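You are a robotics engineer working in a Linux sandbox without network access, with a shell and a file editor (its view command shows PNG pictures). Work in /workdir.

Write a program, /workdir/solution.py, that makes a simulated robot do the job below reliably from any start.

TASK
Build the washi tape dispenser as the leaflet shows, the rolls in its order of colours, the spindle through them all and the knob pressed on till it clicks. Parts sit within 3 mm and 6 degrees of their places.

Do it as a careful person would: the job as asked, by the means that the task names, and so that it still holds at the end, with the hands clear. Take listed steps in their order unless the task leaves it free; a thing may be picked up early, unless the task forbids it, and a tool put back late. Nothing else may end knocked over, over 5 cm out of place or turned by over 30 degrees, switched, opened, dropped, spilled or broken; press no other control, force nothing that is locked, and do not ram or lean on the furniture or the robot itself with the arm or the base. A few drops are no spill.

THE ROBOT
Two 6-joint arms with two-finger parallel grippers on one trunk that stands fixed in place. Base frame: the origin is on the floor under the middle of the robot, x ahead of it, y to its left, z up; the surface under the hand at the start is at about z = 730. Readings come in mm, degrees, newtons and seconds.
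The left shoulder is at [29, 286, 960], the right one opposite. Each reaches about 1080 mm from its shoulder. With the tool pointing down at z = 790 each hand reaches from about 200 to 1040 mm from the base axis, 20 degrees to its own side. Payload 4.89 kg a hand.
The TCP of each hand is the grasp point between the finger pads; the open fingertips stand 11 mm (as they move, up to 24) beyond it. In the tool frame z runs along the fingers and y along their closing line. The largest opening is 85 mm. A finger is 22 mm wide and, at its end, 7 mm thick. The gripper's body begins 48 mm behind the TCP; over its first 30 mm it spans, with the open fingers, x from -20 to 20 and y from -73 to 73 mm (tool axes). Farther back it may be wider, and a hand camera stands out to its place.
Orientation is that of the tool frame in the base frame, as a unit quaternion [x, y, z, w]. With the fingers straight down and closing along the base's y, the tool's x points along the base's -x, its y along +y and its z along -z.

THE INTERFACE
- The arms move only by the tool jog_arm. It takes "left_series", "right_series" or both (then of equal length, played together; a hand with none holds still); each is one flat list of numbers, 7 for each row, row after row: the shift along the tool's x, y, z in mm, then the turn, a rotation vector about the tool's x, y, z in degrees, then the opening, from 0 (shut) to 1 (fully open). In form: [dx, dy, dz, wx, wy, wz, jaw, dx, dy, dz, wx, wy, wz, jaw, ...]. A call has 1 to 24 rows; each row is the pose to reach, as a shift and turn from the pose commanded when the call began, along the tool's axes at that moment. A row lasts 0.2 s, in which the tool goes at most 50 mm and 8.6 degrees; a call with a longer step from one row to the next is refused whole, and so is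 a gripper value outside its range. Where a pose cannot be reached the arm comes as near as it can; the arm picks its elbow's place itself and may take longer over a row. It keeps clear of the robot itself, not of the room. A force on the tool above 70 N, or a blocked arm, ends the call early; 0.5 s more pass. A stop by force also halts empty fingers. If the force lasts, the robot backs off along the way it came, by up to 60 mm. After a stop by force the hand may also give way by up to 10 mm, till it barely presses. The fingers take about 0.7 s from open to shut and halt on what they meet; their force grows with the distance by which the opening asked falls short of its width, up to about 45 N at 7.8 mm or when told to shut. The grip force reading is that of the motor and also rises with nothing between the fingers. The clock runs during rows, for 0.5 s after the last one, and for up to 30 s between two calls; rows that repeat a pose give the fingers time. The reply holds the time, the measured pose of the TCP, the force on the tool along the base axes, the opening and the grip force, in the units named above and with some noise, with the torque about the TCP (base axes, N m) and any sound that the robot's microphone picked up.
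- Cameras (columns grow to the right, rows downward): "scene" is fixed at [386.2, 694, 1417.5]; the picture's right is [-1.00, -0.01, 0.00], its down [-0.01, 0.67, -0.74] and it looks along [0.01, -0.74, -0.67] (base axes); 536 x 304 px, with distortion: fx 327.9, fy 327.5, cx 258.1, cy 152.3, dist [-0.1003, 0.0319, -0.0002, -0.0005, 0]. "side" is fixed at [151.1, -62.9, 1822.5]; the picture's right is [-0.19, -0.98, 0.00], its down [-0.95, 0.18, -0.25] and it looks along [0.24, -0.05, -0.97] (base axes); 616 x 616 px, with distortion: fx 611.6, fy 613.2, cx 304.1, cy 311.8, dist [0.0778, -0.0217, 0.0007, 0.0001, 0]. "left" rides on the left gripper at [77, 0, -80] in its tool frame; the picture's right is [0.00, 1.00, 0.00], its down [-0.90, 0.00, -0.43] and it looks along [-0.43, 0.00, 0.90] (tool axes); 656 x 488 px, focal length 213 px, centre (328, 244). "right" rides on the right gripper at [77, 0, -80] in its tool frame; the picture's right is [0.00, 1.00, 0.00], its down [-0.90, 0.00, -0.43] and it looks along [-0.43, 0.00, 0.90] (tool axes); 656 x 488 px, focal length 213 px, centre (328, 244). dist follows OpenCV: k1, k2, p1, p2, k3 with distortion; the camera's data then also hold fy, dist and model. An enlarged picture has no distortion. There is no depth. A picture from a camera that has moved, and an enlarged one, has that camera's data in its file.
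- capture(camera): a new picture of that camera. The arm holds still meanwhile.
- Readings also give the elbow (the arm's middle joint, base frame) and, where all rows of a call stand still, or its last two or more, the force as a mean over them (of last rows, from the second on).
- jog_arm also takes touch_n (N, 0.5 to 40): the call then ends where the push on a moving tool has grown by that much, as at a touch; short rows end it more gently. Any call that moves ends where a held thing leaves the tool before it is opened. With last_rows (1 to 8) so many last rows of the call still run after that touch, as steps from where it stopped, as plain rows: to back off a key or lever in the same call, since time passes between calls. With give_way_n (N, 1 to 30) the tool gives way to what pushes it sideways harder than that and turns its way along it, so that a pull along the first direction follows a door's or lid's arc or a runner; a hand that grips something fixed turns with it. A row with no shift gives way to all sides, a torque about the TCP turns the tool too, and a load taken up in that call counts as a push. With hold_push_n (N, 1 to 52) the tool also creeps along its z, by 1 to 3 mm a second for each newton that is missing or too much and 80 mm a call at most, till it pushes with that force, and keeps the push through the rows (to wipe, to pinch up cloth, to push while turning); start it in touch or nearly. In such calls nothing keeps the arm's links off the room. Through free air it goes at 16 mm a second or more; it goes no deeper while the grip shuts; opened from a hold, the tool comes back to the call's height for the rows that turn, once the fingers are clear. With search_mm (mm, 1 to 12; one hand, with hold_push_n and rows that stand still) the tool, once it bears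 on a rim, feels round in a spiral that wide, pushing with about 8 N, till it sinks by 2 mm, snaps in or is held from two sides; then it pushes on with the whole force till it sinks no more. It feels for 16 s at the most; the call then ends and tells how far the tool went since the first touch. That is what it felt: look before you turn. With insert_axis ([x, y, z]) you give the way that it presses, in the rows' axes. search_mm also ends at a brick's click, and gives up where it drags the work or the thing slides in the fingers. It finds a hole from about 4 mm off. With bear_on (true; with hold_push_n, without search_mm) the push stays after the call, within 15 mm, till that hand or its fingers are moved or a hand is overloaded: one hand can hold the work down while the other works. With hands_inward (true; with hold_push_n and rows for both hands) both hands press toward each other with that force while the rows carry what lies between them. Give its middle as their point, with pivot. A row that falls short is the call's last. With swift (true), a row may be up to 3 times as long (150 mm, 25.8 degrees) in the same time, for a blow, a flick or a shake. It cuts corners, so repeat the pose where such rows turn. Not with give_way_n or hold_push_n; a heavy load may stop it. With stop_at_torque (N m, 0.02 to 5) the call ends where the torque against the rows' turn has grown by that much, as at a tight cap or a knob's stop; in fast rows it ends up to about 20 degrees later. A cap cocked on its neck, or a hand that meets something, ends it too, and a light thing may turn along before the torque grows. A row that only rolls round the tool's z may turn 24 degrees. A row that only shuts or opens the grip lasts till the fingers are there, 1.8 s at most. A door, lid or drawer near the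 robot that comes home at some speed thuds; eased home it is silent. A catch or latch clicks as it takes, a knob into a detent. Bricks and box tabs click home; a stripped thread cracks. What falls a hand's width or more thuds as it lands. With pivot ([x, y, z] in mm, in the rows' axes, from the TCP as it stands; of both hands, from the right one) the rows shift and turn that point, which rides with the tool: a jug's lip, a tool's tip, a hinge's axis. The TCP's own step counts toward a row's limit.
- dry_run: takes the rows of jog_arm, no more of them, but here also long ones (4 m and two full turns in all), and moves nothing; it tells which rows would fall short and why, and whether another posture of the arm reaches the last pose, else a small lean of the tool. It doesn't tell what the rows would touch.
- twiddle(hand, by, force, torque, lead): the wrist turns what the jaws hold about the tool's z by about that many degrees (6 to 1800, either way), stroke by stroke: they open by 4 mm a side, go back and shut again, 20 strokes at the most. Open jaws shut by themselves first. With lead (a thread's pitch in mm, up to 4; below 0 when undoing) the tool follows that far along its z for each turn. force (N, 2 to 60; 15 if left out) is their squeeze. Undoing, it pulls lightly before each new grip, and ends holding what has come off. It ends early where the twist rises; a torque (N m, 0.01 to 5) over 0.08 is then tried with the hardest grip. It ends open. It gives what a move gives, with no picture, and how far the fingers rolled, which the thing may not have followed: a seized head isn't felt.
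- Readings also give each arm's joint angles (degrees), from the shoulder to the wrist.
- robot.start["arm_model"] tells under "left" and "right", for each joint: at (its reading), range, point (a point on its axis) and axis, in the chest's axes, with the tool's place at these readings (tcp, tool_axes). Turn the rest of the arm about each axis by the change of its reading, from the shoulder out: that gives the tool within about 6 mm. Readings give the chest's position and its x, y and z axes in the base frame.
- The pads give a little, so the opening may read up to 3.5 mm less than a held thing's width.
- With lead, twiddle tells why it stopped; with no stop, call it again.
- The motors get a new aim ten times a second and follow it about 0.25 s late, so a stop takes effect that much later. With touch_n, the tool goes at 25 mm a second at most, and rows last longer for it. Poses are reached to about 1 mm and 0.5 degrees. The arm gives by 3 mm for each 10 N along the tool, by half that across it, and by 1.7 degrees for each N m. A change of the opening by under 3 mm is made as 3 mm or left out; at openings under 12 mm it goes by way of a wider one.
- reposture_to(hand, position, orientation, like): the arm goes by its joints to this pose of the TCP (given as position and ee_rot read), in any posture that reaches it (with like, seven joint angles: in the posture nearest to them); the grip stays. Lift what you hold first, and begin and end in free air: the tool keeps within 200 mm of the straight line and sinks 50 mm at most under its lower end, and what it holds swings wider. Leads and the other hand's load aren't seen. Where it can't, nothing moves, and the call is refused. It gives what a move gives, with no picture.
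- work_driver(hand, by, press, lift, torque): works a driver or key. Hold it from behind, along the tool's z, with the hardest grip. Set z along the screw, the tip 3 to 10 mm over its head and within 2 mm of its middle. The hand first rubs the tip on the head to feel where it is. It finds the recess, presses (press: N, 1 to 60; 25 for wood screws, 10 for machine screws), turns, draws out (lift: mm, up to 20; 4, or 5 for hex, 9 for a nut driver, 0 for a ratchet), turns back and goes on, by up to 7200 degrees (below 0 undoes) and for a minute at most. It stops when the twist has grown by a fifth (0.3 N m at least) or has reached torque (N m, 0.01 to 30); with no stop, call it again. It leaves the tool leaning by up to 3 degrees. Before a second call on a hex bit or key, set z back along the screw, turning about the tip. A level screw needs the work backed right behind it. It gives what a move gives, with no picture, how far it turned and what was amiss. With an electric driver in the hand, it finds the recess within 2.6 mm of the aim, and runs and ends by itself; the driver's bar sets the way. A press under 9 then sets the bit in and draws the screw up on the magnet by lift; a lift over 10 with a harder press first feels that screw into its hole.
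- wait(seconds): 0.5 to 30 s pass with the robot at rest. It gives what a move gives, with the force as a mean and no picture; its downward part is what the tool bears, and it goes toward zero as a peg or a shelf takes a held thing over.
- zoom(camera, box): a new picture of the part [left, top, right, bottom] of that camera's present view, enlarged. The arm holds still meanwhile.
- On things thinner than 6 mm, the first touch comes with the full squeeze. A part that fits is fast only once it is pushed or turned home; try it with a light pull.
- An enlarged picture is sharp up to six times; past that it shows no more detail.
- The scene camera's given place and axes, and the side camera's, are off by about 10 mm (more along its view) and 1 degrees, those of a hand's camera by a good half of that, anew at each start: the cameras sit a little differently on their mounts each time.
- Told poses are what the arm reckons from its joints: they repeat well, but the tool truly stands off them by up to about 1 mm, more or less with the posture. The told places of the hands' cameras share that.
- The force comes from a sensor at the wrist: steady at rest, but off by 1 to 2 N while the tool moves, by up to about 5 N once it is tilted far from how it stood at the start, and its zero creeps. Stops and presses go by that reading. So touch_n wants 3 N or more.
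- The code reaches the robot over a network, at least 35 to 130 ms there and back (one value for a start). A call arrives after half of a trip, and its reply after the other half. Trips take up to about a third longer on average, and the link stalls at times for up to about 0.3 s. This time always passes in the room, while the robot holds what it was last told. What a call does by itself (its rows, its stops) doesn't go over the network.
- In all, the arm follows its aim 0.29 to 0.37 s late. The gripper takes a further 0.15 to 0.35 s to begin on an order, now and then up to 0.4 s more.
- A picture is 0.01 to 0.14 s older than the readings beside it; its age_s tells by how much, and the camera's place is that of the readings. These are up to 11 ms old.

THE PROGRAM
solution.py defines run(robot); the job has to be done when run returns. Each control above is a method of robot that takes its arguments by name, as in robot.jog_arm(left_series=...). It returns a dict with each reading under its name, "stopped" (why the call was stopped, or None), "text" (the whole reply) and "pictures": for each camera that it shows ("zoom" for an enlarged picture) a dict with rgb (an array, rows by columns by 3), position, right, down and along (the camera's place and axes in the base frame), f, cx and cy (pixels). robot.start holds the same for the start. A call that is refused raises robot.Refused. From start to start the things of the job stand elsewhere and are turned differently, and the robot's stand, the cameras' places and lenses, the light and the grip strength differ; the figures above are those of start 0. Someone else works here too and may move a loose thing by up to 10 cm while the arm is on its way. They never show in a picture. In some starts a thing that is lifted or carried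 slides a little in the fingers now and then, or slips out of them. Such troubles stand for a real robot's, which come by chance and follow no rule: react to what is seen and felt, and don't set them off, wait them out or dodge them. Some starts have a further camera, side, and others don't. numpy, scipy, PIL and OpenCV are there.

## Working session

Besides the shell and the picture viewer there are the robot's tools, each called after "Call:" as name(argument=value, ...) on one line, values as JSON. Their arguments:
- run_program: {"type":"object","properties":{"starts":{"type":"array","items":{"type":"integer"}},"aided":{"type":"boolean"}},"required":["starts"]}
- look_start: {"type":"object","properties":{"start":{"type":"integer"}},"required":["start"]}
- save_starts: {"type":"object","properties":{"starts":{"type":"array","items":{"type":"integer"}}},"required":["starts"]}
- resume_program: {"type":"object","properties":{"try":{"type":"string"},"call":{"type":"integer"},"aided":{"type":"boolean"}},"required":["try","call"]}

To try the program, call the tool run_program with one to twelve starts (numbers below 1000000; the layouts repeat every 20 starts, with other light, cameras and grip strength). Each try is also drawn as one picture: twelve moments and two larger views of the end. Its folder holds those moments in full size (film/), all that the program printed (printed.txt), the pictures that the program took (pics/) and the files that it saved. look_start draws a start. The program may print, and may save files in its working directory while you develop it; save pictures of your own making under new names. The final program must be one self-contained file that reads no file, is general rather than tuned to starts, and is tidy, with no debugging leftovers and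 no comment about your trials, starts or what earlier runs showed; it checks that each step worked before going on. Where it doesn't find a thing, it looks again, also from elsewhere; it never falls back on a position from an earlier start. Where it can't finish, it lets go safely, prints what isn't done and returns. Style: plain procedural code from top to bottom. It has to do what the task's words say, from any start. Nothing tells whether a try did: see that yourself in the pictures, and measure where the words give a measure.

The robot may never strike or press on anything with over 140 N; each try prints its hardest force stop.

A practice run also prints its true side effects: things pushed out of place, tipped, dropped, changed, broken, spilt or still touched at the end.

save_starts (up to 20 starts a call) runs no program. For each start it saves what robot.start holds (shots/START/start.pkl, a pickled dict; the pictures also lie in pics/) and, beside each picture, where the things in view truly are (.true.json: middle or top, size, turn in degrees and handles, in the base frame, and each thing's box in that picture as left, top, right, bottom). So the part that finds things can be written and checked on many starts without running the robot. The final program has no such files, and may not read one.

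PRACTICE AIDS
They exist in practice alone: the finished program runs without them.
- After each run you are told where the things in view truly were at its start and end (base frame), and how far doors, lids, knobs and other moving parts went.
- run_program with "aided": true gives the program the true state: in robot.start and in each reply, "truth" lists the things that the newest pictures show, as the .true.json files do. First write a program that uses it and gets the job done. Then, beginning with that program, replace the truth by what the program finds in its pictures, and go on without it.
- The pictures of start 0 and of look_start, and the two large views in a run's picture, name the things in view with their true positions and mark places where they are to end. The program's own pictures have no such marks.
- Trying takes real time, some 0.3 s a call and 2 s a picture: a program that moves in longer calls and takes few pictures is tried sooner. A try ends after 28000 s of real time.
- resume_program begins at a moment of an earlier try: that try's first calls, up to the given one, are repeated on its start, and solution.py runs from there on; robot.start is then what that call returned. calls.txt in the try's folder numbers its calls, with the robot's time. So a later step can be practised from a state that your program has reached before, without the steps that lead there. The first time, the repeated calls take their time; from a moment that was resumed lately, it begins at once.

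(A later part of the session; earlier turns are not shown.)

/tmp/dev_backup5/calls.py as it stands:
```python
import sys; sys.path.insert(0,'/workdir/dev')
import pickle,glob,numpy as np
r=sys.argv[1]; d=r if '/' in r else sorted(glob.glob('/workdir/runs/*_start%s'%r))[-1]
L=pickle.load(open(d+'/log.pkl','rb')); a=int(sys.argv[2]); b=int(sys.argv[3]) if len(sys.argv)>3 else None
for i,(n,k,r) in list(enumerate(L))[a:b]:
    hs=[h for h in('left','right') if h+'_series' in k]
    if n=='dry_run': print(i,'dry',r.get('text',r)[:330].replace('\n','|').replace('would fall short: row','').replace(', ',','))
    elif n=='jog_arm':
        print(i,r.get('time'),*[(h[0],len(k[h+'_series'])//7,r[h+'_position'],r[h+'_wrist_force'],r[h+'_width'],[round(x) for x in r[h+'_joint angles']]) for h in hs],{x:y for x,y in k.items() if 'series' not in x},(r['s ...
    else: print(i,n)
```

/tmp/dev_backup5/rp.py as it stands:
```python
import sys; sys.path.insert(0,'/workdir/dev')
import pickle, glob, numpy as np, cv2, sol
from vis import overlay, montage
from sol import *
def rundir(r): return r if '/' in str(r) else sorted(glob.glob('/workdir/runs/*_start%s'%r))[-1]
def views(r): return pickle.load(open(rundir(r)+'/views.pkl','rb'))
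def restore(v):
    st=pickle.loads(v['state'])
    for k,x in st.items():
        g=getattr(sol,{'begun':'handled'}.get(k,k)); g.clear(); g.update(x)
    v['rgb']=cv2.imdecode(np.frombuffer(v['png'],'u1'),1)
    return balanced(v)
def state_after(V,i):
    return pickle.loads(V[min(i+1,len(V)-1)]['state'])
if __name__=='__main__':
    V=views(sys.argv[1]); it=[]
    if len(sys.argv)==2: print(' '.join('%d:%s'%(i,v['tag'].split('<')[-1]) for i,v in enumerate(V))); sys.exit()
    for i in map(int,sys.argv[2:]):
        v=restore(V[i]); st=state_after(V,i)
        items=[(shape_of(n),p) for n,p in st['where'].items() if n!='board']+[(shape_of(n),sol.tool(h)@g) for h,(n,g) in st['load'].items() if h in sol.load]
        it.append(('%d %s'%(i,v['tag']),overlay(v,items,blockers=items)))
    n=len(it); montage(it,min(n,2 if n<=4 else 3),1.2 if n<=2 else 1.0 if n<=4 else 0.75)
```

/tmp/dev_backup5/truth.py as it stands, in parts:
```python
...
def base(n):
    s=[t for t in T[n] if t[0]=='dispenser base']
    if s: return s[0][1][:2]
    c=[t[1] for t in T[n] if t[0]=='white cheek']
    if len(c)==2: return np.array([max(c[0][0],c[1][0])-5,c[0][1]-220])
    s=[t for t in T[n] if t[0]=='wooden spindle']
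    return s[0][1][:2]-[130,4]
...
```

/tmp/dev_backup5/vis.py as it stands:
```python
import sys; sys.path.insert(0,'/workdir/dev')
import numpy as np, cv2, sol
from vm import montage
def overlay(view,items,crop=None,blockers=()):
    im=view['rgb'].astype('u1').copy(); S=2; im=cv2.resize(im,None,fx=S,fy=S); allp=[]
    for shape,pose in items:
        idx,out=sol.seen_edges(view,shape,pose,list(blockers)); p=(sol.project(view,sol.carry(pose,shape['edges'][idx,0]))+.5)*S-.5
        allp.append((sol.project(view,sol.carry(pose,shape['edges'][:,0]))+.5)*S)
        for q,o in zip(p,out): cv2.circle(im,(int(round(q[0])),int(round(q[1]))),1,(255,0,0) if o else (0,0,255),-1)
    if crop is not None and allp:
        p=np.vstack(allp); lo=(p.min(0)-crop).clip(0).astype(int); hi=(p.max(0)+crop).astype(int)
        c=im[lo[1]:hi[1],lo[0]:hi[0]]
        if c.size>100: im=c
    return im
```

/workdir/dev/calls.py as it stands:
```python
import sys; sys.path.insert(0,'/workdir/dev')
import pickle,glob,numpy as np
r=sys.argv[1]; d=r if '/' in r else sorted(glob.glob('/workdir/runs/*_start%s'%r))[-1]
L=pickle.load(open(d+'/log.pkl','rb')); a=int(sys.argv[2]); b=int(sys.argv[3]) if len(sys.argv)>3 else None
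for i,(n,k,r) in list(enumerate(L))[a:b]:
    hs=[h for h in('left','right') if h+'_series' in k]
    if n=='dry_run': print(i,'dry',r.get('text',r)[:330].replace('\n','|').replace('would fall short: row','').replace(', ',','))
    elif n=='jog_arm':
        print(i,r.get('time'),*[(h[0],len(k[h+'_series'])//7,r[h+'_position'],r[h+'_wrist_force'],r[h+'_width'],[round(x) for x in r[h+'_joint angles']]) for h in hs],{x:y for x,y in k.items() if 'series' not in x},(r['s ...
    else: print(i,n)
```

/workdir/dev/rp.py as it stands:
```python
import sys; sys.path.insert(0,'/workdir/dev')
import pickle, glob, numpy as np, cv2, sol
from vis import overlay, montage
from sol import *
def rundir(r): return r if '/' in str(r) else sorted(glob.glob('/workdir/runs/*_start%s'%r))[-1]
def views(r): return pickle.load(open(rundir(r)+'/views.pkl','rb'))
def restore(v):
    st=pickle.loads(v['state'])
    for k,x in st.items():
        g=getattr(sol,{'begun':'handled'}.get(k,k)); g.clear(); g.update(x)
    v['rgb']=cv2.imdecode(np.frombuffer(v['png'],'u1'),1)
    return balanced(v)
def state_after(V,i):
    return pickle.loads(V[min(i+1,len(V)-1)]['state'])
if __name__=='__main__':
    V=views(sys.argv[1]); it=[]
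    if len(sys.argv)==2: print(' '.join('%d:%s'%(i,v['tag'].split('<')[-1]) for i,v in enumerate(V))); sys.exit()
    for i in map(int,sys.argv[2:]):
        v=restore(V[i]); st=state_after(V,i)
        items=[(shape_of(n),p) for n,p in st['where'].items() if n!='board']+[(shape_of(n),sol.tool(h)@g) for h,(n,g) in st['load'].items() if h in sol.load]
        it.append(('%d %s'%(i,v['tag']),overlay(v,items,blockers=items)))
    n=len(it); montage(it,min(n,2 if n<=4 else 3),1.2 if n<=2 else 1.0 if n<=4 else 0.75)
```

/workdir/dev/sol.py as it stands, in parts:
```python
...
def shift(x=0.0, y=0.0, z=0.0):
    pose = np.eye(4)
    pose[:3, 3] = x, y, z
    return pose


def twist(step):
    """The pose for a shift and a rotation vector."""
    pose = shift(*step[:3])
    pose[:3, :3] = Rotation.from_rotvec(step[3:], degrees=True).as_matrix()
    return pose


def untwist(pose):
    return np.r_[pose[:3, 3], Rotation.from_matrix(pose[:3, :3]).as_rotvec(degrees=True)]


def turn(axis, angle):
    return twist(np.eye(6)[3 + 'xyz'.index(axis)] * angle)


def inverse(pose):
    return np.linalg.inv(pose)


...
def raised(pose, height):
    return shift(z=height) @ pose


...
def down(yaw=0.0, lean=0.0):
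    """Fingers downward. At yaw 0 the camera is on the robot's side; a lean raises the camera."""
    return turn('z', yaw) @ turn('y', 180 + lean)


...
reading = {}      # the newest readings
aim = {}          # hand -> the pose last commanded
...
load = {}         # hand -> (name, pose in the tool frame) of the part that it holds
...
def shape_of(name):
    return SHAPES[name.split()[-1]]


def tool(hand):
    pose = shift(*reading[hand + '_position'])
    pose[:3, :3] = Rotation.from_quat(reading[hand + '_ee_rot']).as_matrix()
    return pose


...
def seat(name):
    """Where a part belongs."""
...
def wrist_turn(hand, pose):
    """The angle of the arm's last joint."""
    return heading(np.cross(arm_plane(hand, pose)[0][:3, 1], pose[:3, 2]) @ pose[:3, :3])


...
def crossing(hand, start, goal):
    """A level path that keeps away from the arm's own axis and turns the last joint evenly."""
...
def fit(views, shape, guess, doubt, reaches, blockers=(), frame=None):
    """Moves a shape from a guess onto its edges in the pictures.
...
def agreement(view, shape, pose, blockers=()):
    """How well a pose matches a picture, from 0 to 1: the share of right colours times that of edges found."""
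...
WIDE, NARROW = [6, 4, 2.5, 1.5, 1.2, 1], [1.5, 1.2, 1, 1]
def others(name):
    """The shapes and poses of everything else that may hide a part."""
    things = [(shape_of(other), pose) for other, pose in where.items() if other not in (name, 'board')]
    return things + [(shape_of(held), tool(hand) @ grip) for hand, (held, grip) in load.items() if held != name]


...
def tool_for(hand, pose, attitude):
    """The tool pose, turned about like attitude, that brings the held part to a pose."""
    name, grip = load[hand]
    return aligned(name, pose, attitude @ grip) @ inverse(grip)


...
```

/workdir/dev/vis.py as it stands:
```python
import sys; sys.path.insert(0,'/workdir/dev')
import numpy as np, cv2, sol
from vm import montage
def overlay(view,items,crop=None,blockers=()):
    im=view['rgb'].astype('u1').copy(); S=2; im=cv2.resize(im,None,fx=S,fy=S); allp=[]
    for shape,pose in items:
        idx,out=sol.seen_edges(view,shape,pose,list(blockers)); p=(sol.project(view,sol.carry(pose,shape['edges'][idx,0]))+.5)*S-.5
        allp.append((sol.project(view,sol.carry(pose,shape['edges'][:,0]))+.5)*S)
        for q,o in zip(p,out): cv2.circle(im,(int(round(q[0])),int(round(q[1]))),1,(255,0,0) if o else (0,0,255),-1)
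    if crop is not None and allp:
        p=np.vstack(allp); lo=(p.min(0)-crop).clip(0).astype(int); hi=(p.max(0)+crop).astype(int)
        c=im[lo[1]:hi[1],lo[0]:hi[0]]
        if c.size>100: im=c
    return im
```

View /tmp/a.png

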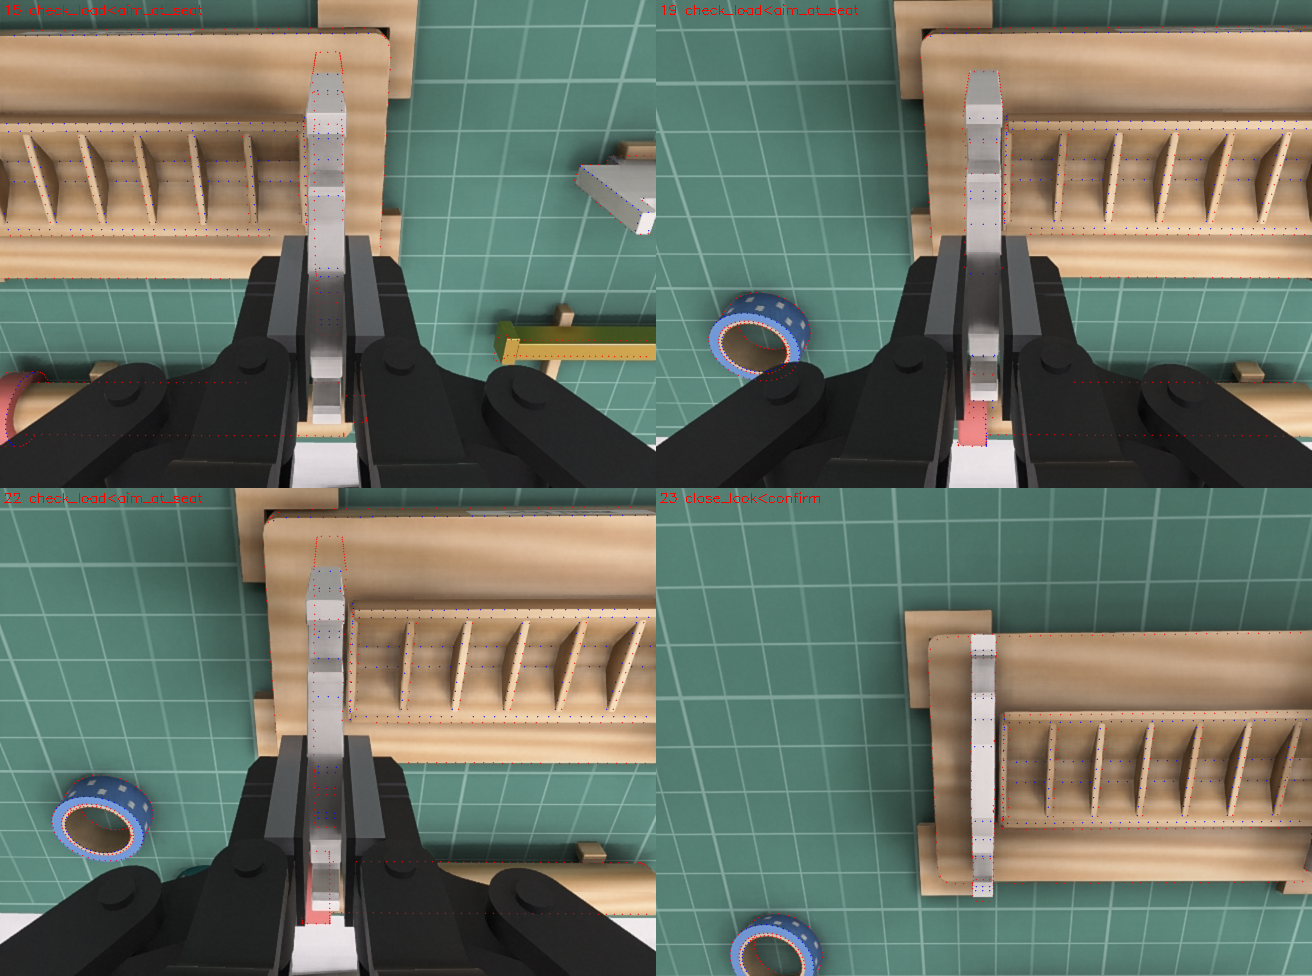

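```bash
cd /workdir; sed -n 27,110p runs/019_start16/trace.txt | cut -c1-150; python3 dev/rp.py 16 | cut -c1-900
```

```text
  hover right cheek 0.94 [419.1  49.3 771.5] tilt 0 [-0.9 -0.7  5.5] t130 v18 c77
  took right cheek left 8.1 [-0.1  0.2  0.7 -0.1 -0.1  0.1] tilt 0
DROP right cheek [418.9, 49.3, 822.8] c84
140 s: the right cheek slipped out of the fingers
  confirm right cheek 0.71 [419.6  47.9 792.9] tilt 10 [-0.4 -1.1 25.9] t142 v19 c87
  seated? right cheek [  5.4 294.8  13.5] [  7.9   7.2 -89.4]
  hover right cheek 0.69 [419.4  48.1 786.1] tilt 1 [-0.6 -0.9 19.1] t144 v20 c90
  took right cheek left 8.1 [ 0.2 -0.1 -0.1 -0.1  0.  -0. ] tilt 1
  held right cheek 0.61 [-0.1 -1.3 -0. ] [ 0.6 -0.2 28.2] [ 0.2  0.  28.4]
  base [-0.3  0.2  0.3  0.  -0.   0. ] 0.79
  lower right cheek 0 [ 0.6  0.3 23.4] [ 0.  -0.9 -1.3]
  held right cheek 0.65 [-0.1 -0.1 -0.1] [ 0.7 -0.1 28.4] [ 0.6 -0.2 28.2]
  base [-0.6  0.3  0.3  0.  -0.  -0. ] 0.79
  lower right cheek 0.6 [ 0.4  0.  15.2] [ 0.6  0.4 -0.3]
  held right cheek 0.63 [-0.   0.   0.1] [ 0.6 -0.1 28.4] [ 0.7 -0.1 28.4]
  base [-0.6  0.4  0.4  0.  -0.  -0. ] 0.80
  lower right cheek -0.6 [ 0.4  0.4 22.8] [ 0.2  0.3 -0.8]
  held right cheek 0.66 [-0.   0.2  0. ] [ 1.   0.2 28.8] [ 0.6 -0.1 28.4]
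  base [-0.3  0.4  0.4  0.  -0.  -0. ] 0.78
  lower right cheek 1.2 [ 0.1 -0.2 14.3] [ 0.1 -0.4  0.4]
  held right cheek 0.65 [ 0.1  0.5 -0.2] [ 0.8 -0.4 28.8] [ 1.   0.2 28.8]
  base [-0.3  0.3  0.5  0.  -0.  -0. ] 0.79
  lower right cheek -1.2 [-0.2  0.4 24.2] [ 0.5 -0.6  0.3]
  held right cheek 0.65 [0.1 0.1 0.1] [ 0.8 -0.2 29. ] [ 0.8 -0.4 28.8]
  base [-0.2  0.4  0.3  0.  -0.  -0. ] 0.79
  lower right cheek 1.8 [ 0.2 -0.8 13.9] [-0.3 -1.5  0.8]
   >> call 129 ['the left tool went since the first touch: [2.2, -1.2, -1.4]']
  searched right cheek [ 2.4 -1.5 12.8] [-7.5  0.7  8.5]
  held right cheek 0.67 [ 0.1  0.  -0.2] [ 0.8 -0.3 28.9] [ 0.8 -0.2 29. ]
  base [ 0.7  0.5  0.3  0.  -0.  -0. ] 0.79
  lower right cheek -1.8 [ 0.6 -0.  22.7] [ 0.1 -0.2  0.4]
216 s: the right cheek does not go into its place
  held right cheek 0.65 [0.  0.1 0. ] [ 0.9 -0.3 28.9] [ 0.8 -0.3 28.9]
  base [ 0.7  0.6  0.1  0.  -0.  -0.1] 0.80
  lower right cheek 0 [ 0.4  0.2 21. ] [ 0.1 -0.6 -0.6]
  held right cheek 0.67 [0. 0. 0.] [ 0.9 -0.4 28.5] [ 0.9 -0.3 28.9]
  base [ 0.3  0.2  0.4  0.  -0.  -0.2] 0.79
  lower right cheek 0.6 [ 0.1 -0.1 21.6] [ 1.2 -0.4  0.1]
  held right cheek 0.68 [ 0.1 -0.   0. ] [ 0.7 -0.3 28.6] [ 0.9 -0.4 28.5]
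  base [ 0.3  0.1  0.4  0.  -0.  -0.3] 0.79
  lower right cheek -0.6 [-0.1  0.1 21.6] [ 0.3 -0.4 -0.3]
  held right cheek 0.68 [0.  0.2 0.1] [ 1.1 -0.4 28.7] [ 0.7 -0.3 28.6]
  base [-0.1 -0.3  0.4  0.  -0.  -0.3] 0.77
  lower right cheek 1.2 [ 0.7  0.2 20.2] [ 0.8 -0.1 -1.4]
  held right cheek 0.64 [-0.1 -0.1 -0. ] [ 0.8 -0.3 28.2] [ 1.1 -0.4 28.7]
  base [ 0.1  0.2  0.5  0.  -0.  -0.4] 0.77
  lower right cheek -1.2 [ 0.2  0.5 23.2] [-0.9 -0.5 -0.7]
  held right cheek 0.66 [-0.  0. -0.] [ 0.9 -0.2 28.2] [ 0.8 -0.3 28.2]
  base [ 0.1  0.1  0.4  0.  -0.  -0.4] 0.80
  lower right cheek 1.8 [ 0.2 -0.5 13. ] [ 0.2 -1.   0.1]
   >> call 168 ['the left tool went since the first touch: [1.3, -0.4, -0.8]']
  searched right cheek [ 1.4 -0.7 12.2] [-4.6 -3.1  7.9]
  held right cheek 0.62 [-0.  -0.3 -0.2] [ 0.8 -0.6 28.1] [ 0.9 -0.2 28.2]
  base [ 0.5  0.3  0.2 -0.  -0.  -0.1] 0.81
  lower right cheek -1.8 [ 0.1 -0.1 22.6] [-0.4  0.1  0. ]
275 s: the right cheek does not go into its place
  confirm right cheek 0.84 [313.2 -31.1 783.8] tilt 0 [ 0.2  0.9 16.8] t286 v35 c182
  seated? right cheek [-101.2  215.9    4.6] [-0.2  0.4 44.8]
  hover right cheek 0.77 [312.  -32.  782.2] tilt 5 [-1.  -0.  15.2] t288 v36 c185
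  took right cheek left 8.1 [-0.5  0.2  0.   0.   0.1  0.1] tilt 5
  held right cheek 0.76 [-0.2 -0.5 -0.1] [-0.9 -0.3 29.8] [-0.5  0.  28.5]
  base [ 0.6  0.1  0.4 -0.  -0.  -0.1] 0.76
  lower right cheek 0 [ 0.  -0.2 21.3] [-0.4 -0.9 -0.1]
  held right cheek 0.72 [ 0.  -0.1 -0.1] [-1.3 -0.3 30.4] [-0.9 -0.3 29.8]
  base [ 0.8  0.2  0.2  0.  -0.  -0.1] 0.74
  lower right cheek 0.6 [-0.  -0.  16.9] [-0.2 -0.5  0.9]
  held right cheek 0.74 [ 0.1 -0.1  0.1] [-1.4 -0.3 30.4] [-1.3 -0.3 30.4]
  base [ 0.8  0.5  0.2  0.  -0.  -0.1] 0.78
  lower right cheek -0.6 [-0.3 -0.  19.5] [ 0.   0.2 -0.7]
  held right cheek 0.74 [-0.   0.1  0.1] [-1.2 -0.1 30.5] [-1.4 -0.3 30.4]
  base [ 0.7  0.4  0.2  0.  -0.  -0.1] 0.79
  lower right cheek 1.2 [-0.4 -0.4 16.8] [ 0.5 -0.1  0.4]
  held right cheek 0.75 [-0.  -0.   0.1] [-1.4 -0.1 30.4] [-1.2 -0.1 30.5]
  base [ 0.8  0.5  0.2  0.  -0.  -0.1] 0.76
  lower right cheek -1.2 [-0.2  0.6 20.6] [-0.5 -0.2  0.6]
  held right cheek 0.76 [-0. -0. -0.] [-1.4 -0.3 30.4] [-1.4 -0.1 30.4]
  base [ 0.9  0.5  0.3  0.  -0.  -0.1] 0.80
  lower right cheek 1.8 [ 0.3 -0.  21. ] [ 0.6 -0.6  0.4]
  held right cheek 0.74 [-0.1 -0.2 -0.1] [-1.4 -0.6 30.6] [-1.4 -0.3 30.4]
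  base [ 0.7  0.4  0.2  0.  -0.  -0.1] 0.77
  lower right cheek -1.8 [-0.5 -0.  20.6] [-0.2 -0.8  0.6]
338 s: the right cheek does not go into its place
  confirm right cheek 0.89 [315.1 -28.6 780.8] tilt 2 [-0.9 -0.6 14.8] t349 v44 c235
  seated? right cheek [-99.5 218.3   1.7] [ 0.4 -1.9 45.1]
0:attempt 1:attempt 2:get_bearings 3:get_bearings 4:get_bearings 5:get_bearings 6:get_bearings 7:get_bearings 8:get_bearings 9:get_bearings 10:attempt 11:attempt 12:attempt 13:confirm 14:take 15:aim_at_seat 16:confirm 17:confirm 18:take 19:confirm 20:take 21:aim_at_seat 22:aim_at_seat 23:aim_at_seat 24:aim_at_seat 25:aim_at_seat 26:aim_at_seat 27:aim_at_seat 28:aim_at_seat 29:aim_at_seat 30:aim_at_seat 31:aim_at_seat 32:aim_at_seat 33:aim_at_seat 34:aim_at_seat 35:confirm 36:take 37:aim_at_seat 38:aim_at_seat 39:aim_at_seat 40:aim_at_seat 41:aim_at_seat 42:aim_at_seat 43:aim_at_seat 44:confirm 45:take 46:aim_at_seat 47:aim_at_seat 48:aim_at_seat 49:aim_at_seat 50:aim_at_seat 51:aim_at_seat 52:aim_at_seat 53:confirm 54:take 55:aim_at_seat 56:aim_at_seat 57:aim_at_seat 58:aim_at_seat 59:aim_at_seat 60:aim_at_seat 61:aim_at_seat 62:confirm 63:take 64:aim_at_seat 65:aim_at_seat 66:aim_at_sea
```

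```bash
cd /workdir; python3 dev/rp.py 16 19 20 21 35 36 37
```

```text
(no output)
```

View /tmp/a.png

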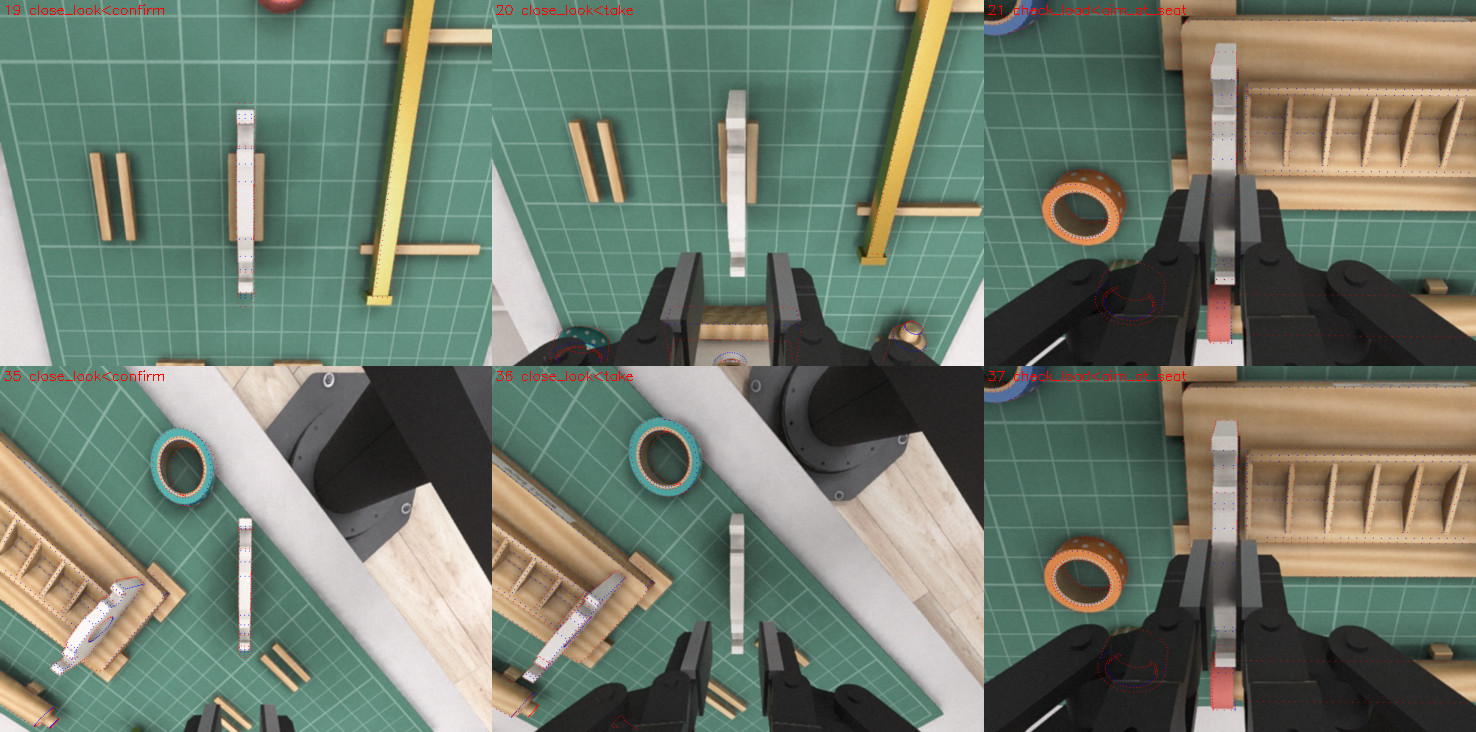

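```bash
cd /workdir
cat dev/ed.py; cat > /tmp/t1.py <<'E'
import sys,time; sys.path.insert(0,'/workdir/dev')
from rp import *
def test(run,i):
    V=views(run); v=restore(V[i]); hand=v['hand']; name,grip=sol.load[hand]; shape=shape_of(name); bl=others(name)
    out=[]
    for dx,dz,angle in [(0,0,0),(0,5,0),(0,10,0),(0,15,0),(0,-5,0),(6,0,0),(-6,0,0)]:
        t=time.time()
        guess = tool(hand) @ shift(dx,0,18+dz) @ turn('y', angle) @ shift(z=-18) @ grip
        pose = fit([v], shape, guess, [4, 1, 4, 1, 6, 1], WIDE, bl, tool(hand))
        p=(inverse(tool(hand))@pose)
        out.append('%.2f(%.0f,%.0f,%.0f)'%(agreement(v,shape,pose,bl),p[0,3],p[2,3],untwist(p@inverse(grip))[4]))
    print(run,i,name,*out,'%.2fs'%(time.time()-t))
for r,i in [(10,15),(10,19),(10,22),(16,15),(16,21),(16,37),(10,30),(10,32),(10,93)]: test(r,i)
E
python3 /tmp/t1.py; sed -n 17,50p runs/019_start2/trace.txt | cut -c1-140
```

```text
def sub(f,a,b,n=1):
    f='/workdir/dev/'+f; s=open(f).read(); assert a in s,(f,a); open(f,'w').write(s.replace(a,b,n))
def between(f,a,b,new):
    f='/workdir/dev/'+f; s=open(f).read(); i=s.index(a); j=s.index(b,i) if b else len(s); open(f,'w').write(s[:i]+new+s[j:])
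10 15 left cheek 0.82(-1,29,0) 0.78(-1,33,1) 0.68(-2,37,1) 0.54(-1,43,-0) 0.76(0,27,-1) 0.73(1,28,1) 0.77(-2,30,-1) 0.05s
10 19 right cheek 0.65(-0,29,2) 0.82(0,35,0) 0.84(-0,36,-0) 0.70(-0,42,1) 0.53(-2,22,1) 0.38(7,29,2) 0.54(-7,27,0) 0.05s
10 22 right cheek 0.71(-1,32,1) 0.81(-1,35,-5) 0.63(-0,40,-2) 0.57(-1,44,-1) 0.63(-1,26,1) 0.51(3,30,-1) 0.69(-3,33,2) 0.05s
16 15 left cheek 0.84(0,28,0) 0.74(-1,32,0) 0.59(-0,37,0) 0.57(-0,42,-1) 0.79(1,26,-1) 0.77(1,27,1) 0.81(-0,29,-0) 0.05s
16 21 right cheek 0.60(0,28,-0) 0.77(1,36,0) 0.83(1,39,-0) 0.91(1,43,-1) 0.58(1,25,2) 0.61(2,27,0) 0.59(-4,30,4) 0.05s
16 37 right cheek 0.76(-1,30,-0) 0.73(-0,35,0) 0.88(-1,38,-5) 0.91(-2,39,-5) 0.60(-2,22,-1) 0.50(5,30,2) 0.62(-8,28,-0) 0.05s
10 30 pink 0.85(-1,18,-0) 0.84(-1,19,-1) 0.80(-2,20,-1) 0.68(-2,21,-2) 0.83(-0,18,0) 0.83(-0,18,0) 0.84(-1,19,-0) 0.05s
10 32 pink 0.81(1,15,1) 0.81(0,15,1) 0.80(-0,16,2) 0.67(-4,21,4) 0.77(1,14,0) 0.78(1,14,0) 0.82(0,15,1) 0.06s
10 93 spindle 0.95(59,32,1) 0.95(59,32,1) 0.70(59,36,-2) 0.62(61,45,1) 0.89(60,31,1) 0.83(64,31,-2) 0.95(56,32,3) 0.05s
  hover left cheek 0.97 [439.7 250.3 771.5] tilt 0 [-0.3  0.3  5.5] t99 v14 c53
  took left cheek left 8.0 [-0.2  0.2 -0.1  0.4 -0.3 -0. ] tilt 0
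DROP left cheek [439.5, 250.4, 809.9] c60
110 s: the left arm was stopped
  held left cheek 0.69 [-0.2 -0.4  0.1] [ 0.3  0.4 28.5] [-0.2  0.  28.4]
  base [ 0.2  0.3  0.4 -0.  -0.   0. ] 0.82
  lower left cheek 0 [ 0.4  0.2 18.2] [ 0.1 -0.1  0. ]
  held left cheek 0.64 [-0.   0.5 -0. ] [ 0.4  0.3 29. ] [ 0.3  0.4 28.5]
  base [ 0.1  0.3  0.4 -0.  -0.   0. ] 0.82
  lower left cheek 0.6 [ 0.2 -0.2  9.5] [ 0.3 -0.2  0.3]
   >> call 73 ['the left tool went since the first touch: [-1.4, -0.8, -0.1]', 'stopped in row 2 (left hand): it sank and bears again, or is
  searched left cheek [-1.1 -1.1  9.2] [0.6 0.7 1.3]
  held left cheek 0.73 [0.  2.3 0.1] [ 1.   0.5 30.7] [ 0.4  0.3 29. ]
  base [ 0.1  0.3  0.4 -0.  -0.   0.2] 0.80
  lower left cheek -0.6 [-0.  -0.1 15.6] [-0.2  0.6  0.9]
  held left cheek 0.75 [0.  0.8 0.1] [ 1.   0.7 31.1] [ 1.   0.5 30.7]
  base [ 0.2  0.3  0.6 -0.  -0.   0.3] 0.80
  lower left cheek 1.2 [ 0.2 -0.3 14.8] [ 0.2 -0.2  1.7]
  held left cheek 0.77 [ 0.1  0.5 -0.2] [ 1.4  0.5 32. ] [ 1.   0.7 31.1]
  base [-0.1  0.5  0.3 -0.  -0.   0.3] 0.78
  lower left cheek -1.2 [ 0.3  0.3 14. ] [0.  1.  0.9]
  held left cheek 0.74 [-0.1  0.1 -0. ] [ 1.   0.4 32. ] [ 1.4  0.5 32. ]
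  base [ 0.1  0.2  0.6 -0.  -0.   0.2] 0.80
  lower left cheek 1.8 [ 0.4 -0.2 17.1] [0.7 0.3 1.1]
  held left cheek 0.74 [0. 0. 0.] [ 0.9  0.4 32.2] [ 1.   0.4 32. ]
  base [ 0.2 -0.1  0.6 -0.  -0.   0.3] 0.79
  lower left cheek -1.8 [ 0.6  0.1 16.6] [0.1 0.  0.7]
166 s: the left cheek does not go into its place
  confirm left cheek 0.93 [496.  170.1 778.1] tilt 0 [-0.   0.1 12.1] t175 v22 c109
  seated? left cheek [-18.3  63.7  -1.5] [ 0.  -0.2 -0.4]
  hover left cheek 0.88 [494.8 170.  778.1] tilt 0 [-1.2  0.  12.1] t177 v23 c112
  took left cheek left 8.0 [ 0.3  0.3 -0.3  0.1  0.1 -0.1] tilt 0
  held left cheek 0.72 [ 0.1 -1.9  0. ] [ 0.6  0.2 29. ] [ 0.3 -0.  28.2]
  base [ 0.   0.   0.4 -0.  -0.   0.2] 0.81
```

```bash
cd /workdir; grep -n -v "^  *\(base\|held\|meet\|seated\|lower\|confirm\|hover\|took\|survey\)" runs/019_start9/trace.txt | cut -c1-170 | head -30; grep -n -E "knob" runs/019_start9/trace.txt | head -8; python3 - <<'E'
import sys; sys.path.insert(0,'/workdir/dev')
import truth
print({n:tuple(map(int,truth.base(n)[:2])) for n in range(20)})
E
```

```text
1:cal right 4 True [365.  -20.1 738.    0.    0.    0. ] [-2.8 -1.8 -2.2  0.3 -0.  -0. ]
2:cal left 4 True [364.8 -20.2 738.    0.    0.   -0. ] [-2.4  0.4 10.6  0.3 -0.5  0.3]
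27:DROP right cheek [368.0, 86.0, 882.8] c85
28:132 s: the right cheek slipped out of the fingers
34:150 s: the hands have no place to meet
35:150 s: the hands have no place to meet
117:  review {'left cheek': 0.39, 'right cheek': 0.85, 'pink': 0.63, 'orange': 0.56, 'yellow': 0.7, 'green': 0.65, 'teal': 0.74, 'blue': 0.81, 'purple': 0.59}
123:  fed 0.0 [ 0.  -0.4 -1.2]
124:  pushed 0.0 [ 0.2 -0.4 -0.6] [0.8 1.6 0. ] [365.9, -133.4, 800.2] [365.3, 76.8, 819.6]
131:  hole? [1.53 1.65 1.71]
132:658 s: the left arm found no way
134:  hole? [1.54 1.66 1.71]
135:659 s: the left arm found no way
140:DROP knob [273.0, 134.1, 784.4] c507
141:688 s: the knob slipped out of the fingers
147:  hole? [1.48 1.57 1.64]
148:707 s: the left arm found no way
150:  hole? [1.48 1.57 1.65]
151:708 s: the left arm found no way
157:  hole? [1.47 1.59 1.65]
158:739 s: the left arm found no way
164:  hole? [1.49 1.59 1.64]
165:770 s: the left arm found no way
171:  hole? [1.49 1.6  1.65]
172:802 s: the left arm found no way
178:  hole? [1.48 1.6  1.65]
179:832 s: the left arm found no way
185:  hole? [1.49 1.58 1.64]
186:863 s: the left arm found no way
192:  hole? [1.49 1.6  1.66]
15:  survey knob 0.79 [273. 109. 744.]
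127:  confirm knob 0.96 [273.8 110.  743.8] tilt 1 [-0.2 -0.  -2.2] t642 v76 c470
128:  hover knob 0.88 [273.8 109.9 744.9] tilt 1 [-0.2 -0.1 -1.1] t646 v77 c474
129:  took knob left 33.6 [ 0.2 -0.2  0.1  0.2  0.1  0.2] tilt 30
130:  held knob 0.86 [ 0.   0.5 -0. ] [-3.5  0.3 24.5] [-2.8  0.  24.5]
133:  held knob 0.88 [ 0.  0. -0.] [-3.4  0.4 24.7] [-3.5  0.3 24.5]
136:  confirm knob 0.98 [265.7 120.5 744.9] tilt 0 [ 0.7 -0.5 -1.1] t675 v80 c497
137:  seated? knob [-99.5  52.9 -34. ] [85.3 28.5  0. ]
{0: (365, -120), 1: (815, 30), 2: (515, 30), 3: (365, -170), 4: (465, -20), 5: (415, 30), 6: (715, 30), 7: (715, 30), 8: (365, -170), 9: (365, -20), 10: (365, 30), 11: (465, -70), 12: (465, -170), 13: (715, -70), 14: (465, -70), 15: (365, -120), 16: (415, -170), 17: (415, -70), 18: (465, -120), 19: (665, -20)}
```

```bash
cd /workdir; python3 dev/calls.py 9 478 492 | cut -c1-420; python3 dev/calls.py 9 88 112 | cut -c1-330; python3 - <<'E'
import pickle
s=pickle.load(open('/workdir/shots/9/start.pkl','rb'))
import pprint; pprint.pprint(s['arm_model']['left'],width=200); print(s['left_joint angles'])
E
```

```text
478 651.5 ('l', 1, [280.3, 123.0, 764.8], [1.6, 1.6, 1.0], 33.6, [11, 15, 0, 151, 158, 61, -108]) {} 
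479 652.8 ('l', 3, [279.8, 122.9, 794.4], [1.6, 2.1, -0.2], 33.6, [11, 7, 0, 150, 150, 61, -108]) {} 
480 zoom
481 dry every row is in reach
482 657.7 ('r', 20, [365.8, -151.0, 799.8], [-0.3, 0.1, 0.6], 0.0, [13, 10, 0, 144, 157, 76, 103]) {} 
483 dry left hand  21,22,23,24 (row 21: joint 6 at its end (1 is at the shoulder); short by 1.0 mm and 96.0 degrees; another posture of the arm reaches the last pose)
484 zoom
485 dry every row is in reach
486 658.9 ('r', 1, [365.0, -152.7, 799.9], [-0.1, 0.4, 0.3], 0.0, [13, 9, 0, 144, 157, 76, 103]) {} 
487 dry left hand  21,22,23,24 (row 21: joint 6 at its end (1 is at the shoulder); short by 2.0 mm and 96.0 degrees; another posture of the arm reaches the last pose)
488 dry every row is in reach
489 663.4 ('r', 18, [419.4, -380.6, 930.0], [-0.1, 0.4, -0.1], 0.0, [-16, -14, 0, 134, 121, 90, -16]) {} 
490 dry every row is in reach
491 665.3 ('l', 4, [276.0, 130.7, 801.1], [1.6, 1.9, 0.1], 33.6, [12, 7, 0, 144, 133, 65, -127]) {} 
88 zoom
89 dry every row is in reach
90 135.7 ('l', 3, [391.7, 62.1, 947.8], [-0.1, 0.1, 0.2], 0.0, [31, 4, 0, 116, 120, 90, -14]) {} 
91 capture
92 dry every row is in reach
93 138.6 ('l', 6, [446.0, 95.0, 861.9], [0.0, 0.0, 0.2], 0.0, [25, 14, 0, 120, 134, 90, -20]) {} 
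94 zoom
95 dry every row is in reach
96 142.1 ('l', 12, [405.2, 93.1, 804.3], [-0.5, -0.2, 0.3], 68.5, [27, 18, 0, 127, 144, 90, -76]) {} 
97 zoom
98 dry every row is in reach
99 143.6 ('l', 1, [405.2, 93.3, 804.0], [-0.5, -0.2, 0.3], 68.5, [27, 18, 0, 127, 145, 90, -76]) {} 
100 146.7 ('l', 12, [404.5, 93.5, 759.3], [-0.3, -0.5, 0.2], 68.5, [27, 24, 0, 128, 152, 90, -76]) {'touch_n': 5} 
101 148.8 ('l', 1, [404.5, 93.5, 759.4], [-0.2, -0.2, 0.1], 56.1, [27, 24, 0, 128, 152, 90, -76]) {} 
102 150.1 ('l', 3, [403.9, 93.7, 789.2], [-0.4, 0.1, -0.7], 56.1, [27, 20, 0, 128, 147, 90, -76]) {} 
103 dry left hand  23,24 (row 23: joint 6 at its end (1 is at the shoulder); short by 2.0 mm and 77.0 degrees; another posture of the arm reaches the last pose)
104 dry left hand  22,23,24 (row 22: joint 6 at its end (1 is at the shoulder); short by 2.0 mm and 74.0 degrees; another posture of the arm reaches the last pose)
105 dry left hand  23,24 (row 23: the arm would meet the robot's body; short by 1.0 mm and 100.0 degrees; another posture of the arm reaches the last pose)
106 dry left hand  23,24 (row 23: joint 6 at its end (1 is at the shoulder); short by 2.0 mm and 77.0 degrees; another posture of the arm reaches the last pose)
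107 dry left hand  22,23,24 (row 22: joint 6 at its end (1 is at the shoulder); short by 2.0 mm and 75.0 degrees; another posture of the arm reaches the last pose)
108 dry left hand  23,24 (row 23: joint 6 at its end (1 is at the shoulder); short by 3.0 mm and 83.0 degrees; another posture of the arm reaches the last pose)
109 dry left hand  23,24 (row 23: joint 6 at its end (1 is at the shoulder); short by 2.0 mm and 71.0 degrees; another posture of the arm reaches the last pose)
110 dry left hand  23,24 (row 23: joint 6 at its end (1 is at the shoulder); short by 3.0 mm and 82.0 degrees; another posture of the arm reaches the last pose)
111 dry left hand  23,24 (row 23: joint 6 at its end (1 is at the shoulder); short by 2.0 mm and 77.0 degrees; another posture of the arm reaches the last pose)
{'at': [13.54, 4.91, 0.0, 96.57, 101.5, 89.98, 13.55],
 'axis': [[0.0, 0.0, -1.0], [0.2341, 0.9722, 0.0], [0.0, 0.0, 0.0], [0.2341, 0.9722, 0.0], [-0.2341, -0.9722, 0.0], [0.9722, -0.2341, 0.0002], [-0.0001, 0.0003, 1.0]],
 'point': [[60.0, 420.0, 0.0], [27.7, 285.8, 0.0], [27.7, 285.8, 0.0], [93.8, 404.7, 423.4], [467.2, 314.8, 345.4], [437.5, 191.3, 345.4], [534.8, 167.8, 245.4]],
 'range': [[-170.0, 170.0], [-95.0, 112.0], [0.0, 0.0], [2.0, 164.0], [-66.0, 273.0], [-170.0, 170.0], [-175.0, 175.0]],
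 'slides': [False, False, False, False, False, False, False],
 'tcp': [534.8, 167.8, 103.4],
 'tool_axes': [[-1.0, -0.0003, -0.0001], [-0.0003, 1.0, -0.0003], [0.0001, -0.0003, -1.0]]}
[13.5, 4.9, 0.0, 96.6, 101.5, 90.0, 13.6]
```

```bash
cd /workdir; cat > dev/ik.py <<'E'
import sys; sys.path.insert(0,'/workdir/dev')
import pickle, numpy as np
from sol import *
S=pickle.load(open('/workdir/shots/9/start.pkl','rb'))
def fk(hand,q):
    m=S['arm_model'][hand]; T=np.eye(4)
    for a,p,q0,qq in zip(m['axis'],m['point'],m['at'],q):
        T=T@shift(*p)@twist(np.r_[0,0,0,np.array(a)*(qq-q0)])@shift(*-np.array(p))
    E=shift(*m['tcp']); E[:3,:3]=np.array(m['tool_axes']).T
    return shift(0,0,960)@T@E
def ik(hand,pose,q):
    q=np.array(q,float); idx=[0,1,3,4,5,6]
    def f(x):
        z=q.copy(); z[idx]=x; return untwist(inverse(pose)@fk(hand,z))*[1,1,1,3,3,3]
    r=least_squares(f,q[idx]); q[idx]=r.x; return q,r.cost
def follow(hand,poses,q):
    for p in poses:
        q,c=ik(hand,p,q); yield q.copy(),c
E
cat > /tmp/t2.py <<'E'
import sys; sys.path.insert(0,'/workdir/dev')
from rp import *
from ik import *
np.set_printoptions(suppress=True,precision=0)
V=views(9); v=restore(V[78]); hand='left'
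goal=shift(0,25,0)@tool_for(hand,seat('knob'),down(90,60)); start=aim[hand]
print(start.round(2),goal.round(2),wrist_turn(hand,start),wrist_turn(hand,goal))
path=crossing(hand,raised(start,70),raised(goal,70+start[2,3]-goal[2,3]))
for p,(q,c) in zip(path,follow(hand,path,reading['left_joint angles'])): print(p[:3,3],round(wrist_turn(hand,p)),q,round(c,1))
E
python3 /tmp/t2.py
```

```text
[[  0.   1.  -0. 280.]
 [  1.  -0.  -0. 123.]
 [ -0.   0.  -1. 795.]
 [  0.   0.   0.   1.]] [[  0.  -1.   0. 365.]
 [ -0.  -0.  -1. 112.]
 [  1.   0.  -0. 793.]
 [  0.   0.   0.   1.]] -108.14114000597871 76.37244797793872
[283. 123. 865.] -102 [  10.   -8.    0.  146.  131.   60. -102.] 0.0
[286. 122. 865.] -95 [  9.  -7.   0. 147. 131.  59. -95.] 0.0
[289. 122. 865.] -88 [  8.  -7.   0. 147. 132.  58. -88.] 0.0
[292. 121. 865.] -82 [  8.  -7.   0. 147. 133.  57. -82.] 0.0
[295. 121. 865.] -75 [  7.  -7.   0. 148. 133.  56. -75.] 0.0
[298. 121. 865.] -69 [  6.  -6.   0. 148. 134.  55. -69.] 0.0
[301. 120. 865.] -62 [  5.  -6.   0. 148. 135.  54. -62.] 0.0
[304. 120. 865.] -55 [  4.  -5.   0. 149. 135.  53. -55.] 0.0
[307. 120. 865.] -49 [  4.  -5.   0. 149. 136.  52. -49.] 0.0
[310. 119. 865.] -42 [  3.  -5.   0. 149. 137.  51. -42.] 0.0
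[314. 119. 865.] -36 [  2.  -4.   0. 149. 137.  50. -36.] 0.0
[317. 118. 865.] -29 [  2.  -4.   0. 150. 138.  49. -29.] 0.0
[320. 118. 865.] -22 [  1.  -3.   0. 150. 139.  47. -22.] 0.0
[323. 117. 865.] -16 [  0.  -2.   0. 150. 139.  46. -16.] 0.0
[327. 117. 865.] -9 [ -0.  -1.   0. 150. 140.  45.  -9.] 0.0
[330. 116. 865.] -3 [ -1.  -1.   0. 150. 141.  44.  -3.] 0.0
[333. 116. 865.] 4 [ -1.   0.   0. 151. 142.  43.   4.] 0.0
[336. 116. 865.] 10 [ -2.   1.   0. 151. 142.  42.  10.] 0.0
[339. 115. 865.] 17 [ -3.   2.   0. 151. 143.  41.  17.] 0.0
[343. 115. 865.] 24 [ -3.   2.   0. 151. 144.  40.  24.] 0.0
[346. 114. 865.] 30 [ -4.   3.   0. 151. 145.  39.  30.] 0.0
[348. 114. 865.] 37 [ -4.   4.   0. 151. 146.  37.  37.] 0.0
[351. 114. 865.] 43 [ -5.   5.   0. 152. 146.  36.  43.] 0.0
[354. 114. 865.] 50 [ -5.   6.   0. 152. 147.  35.  50.] 0.0
[357. 113. 865.] 57 [ -6.   7.   0. 152. 148.  34.  57.] 0.0
[360. 113. 865.] 63 [ -6.   8.   0. 152. 149.  33.  63.] 0.0
[363. 113. 865.] 70 [ -6.   9.   0. 152. 149.  32.  70.] 0.0
[365. 112. 865.] 76 [ -7.  10.   0. 152. 150.  31.  76.] 0.0
```

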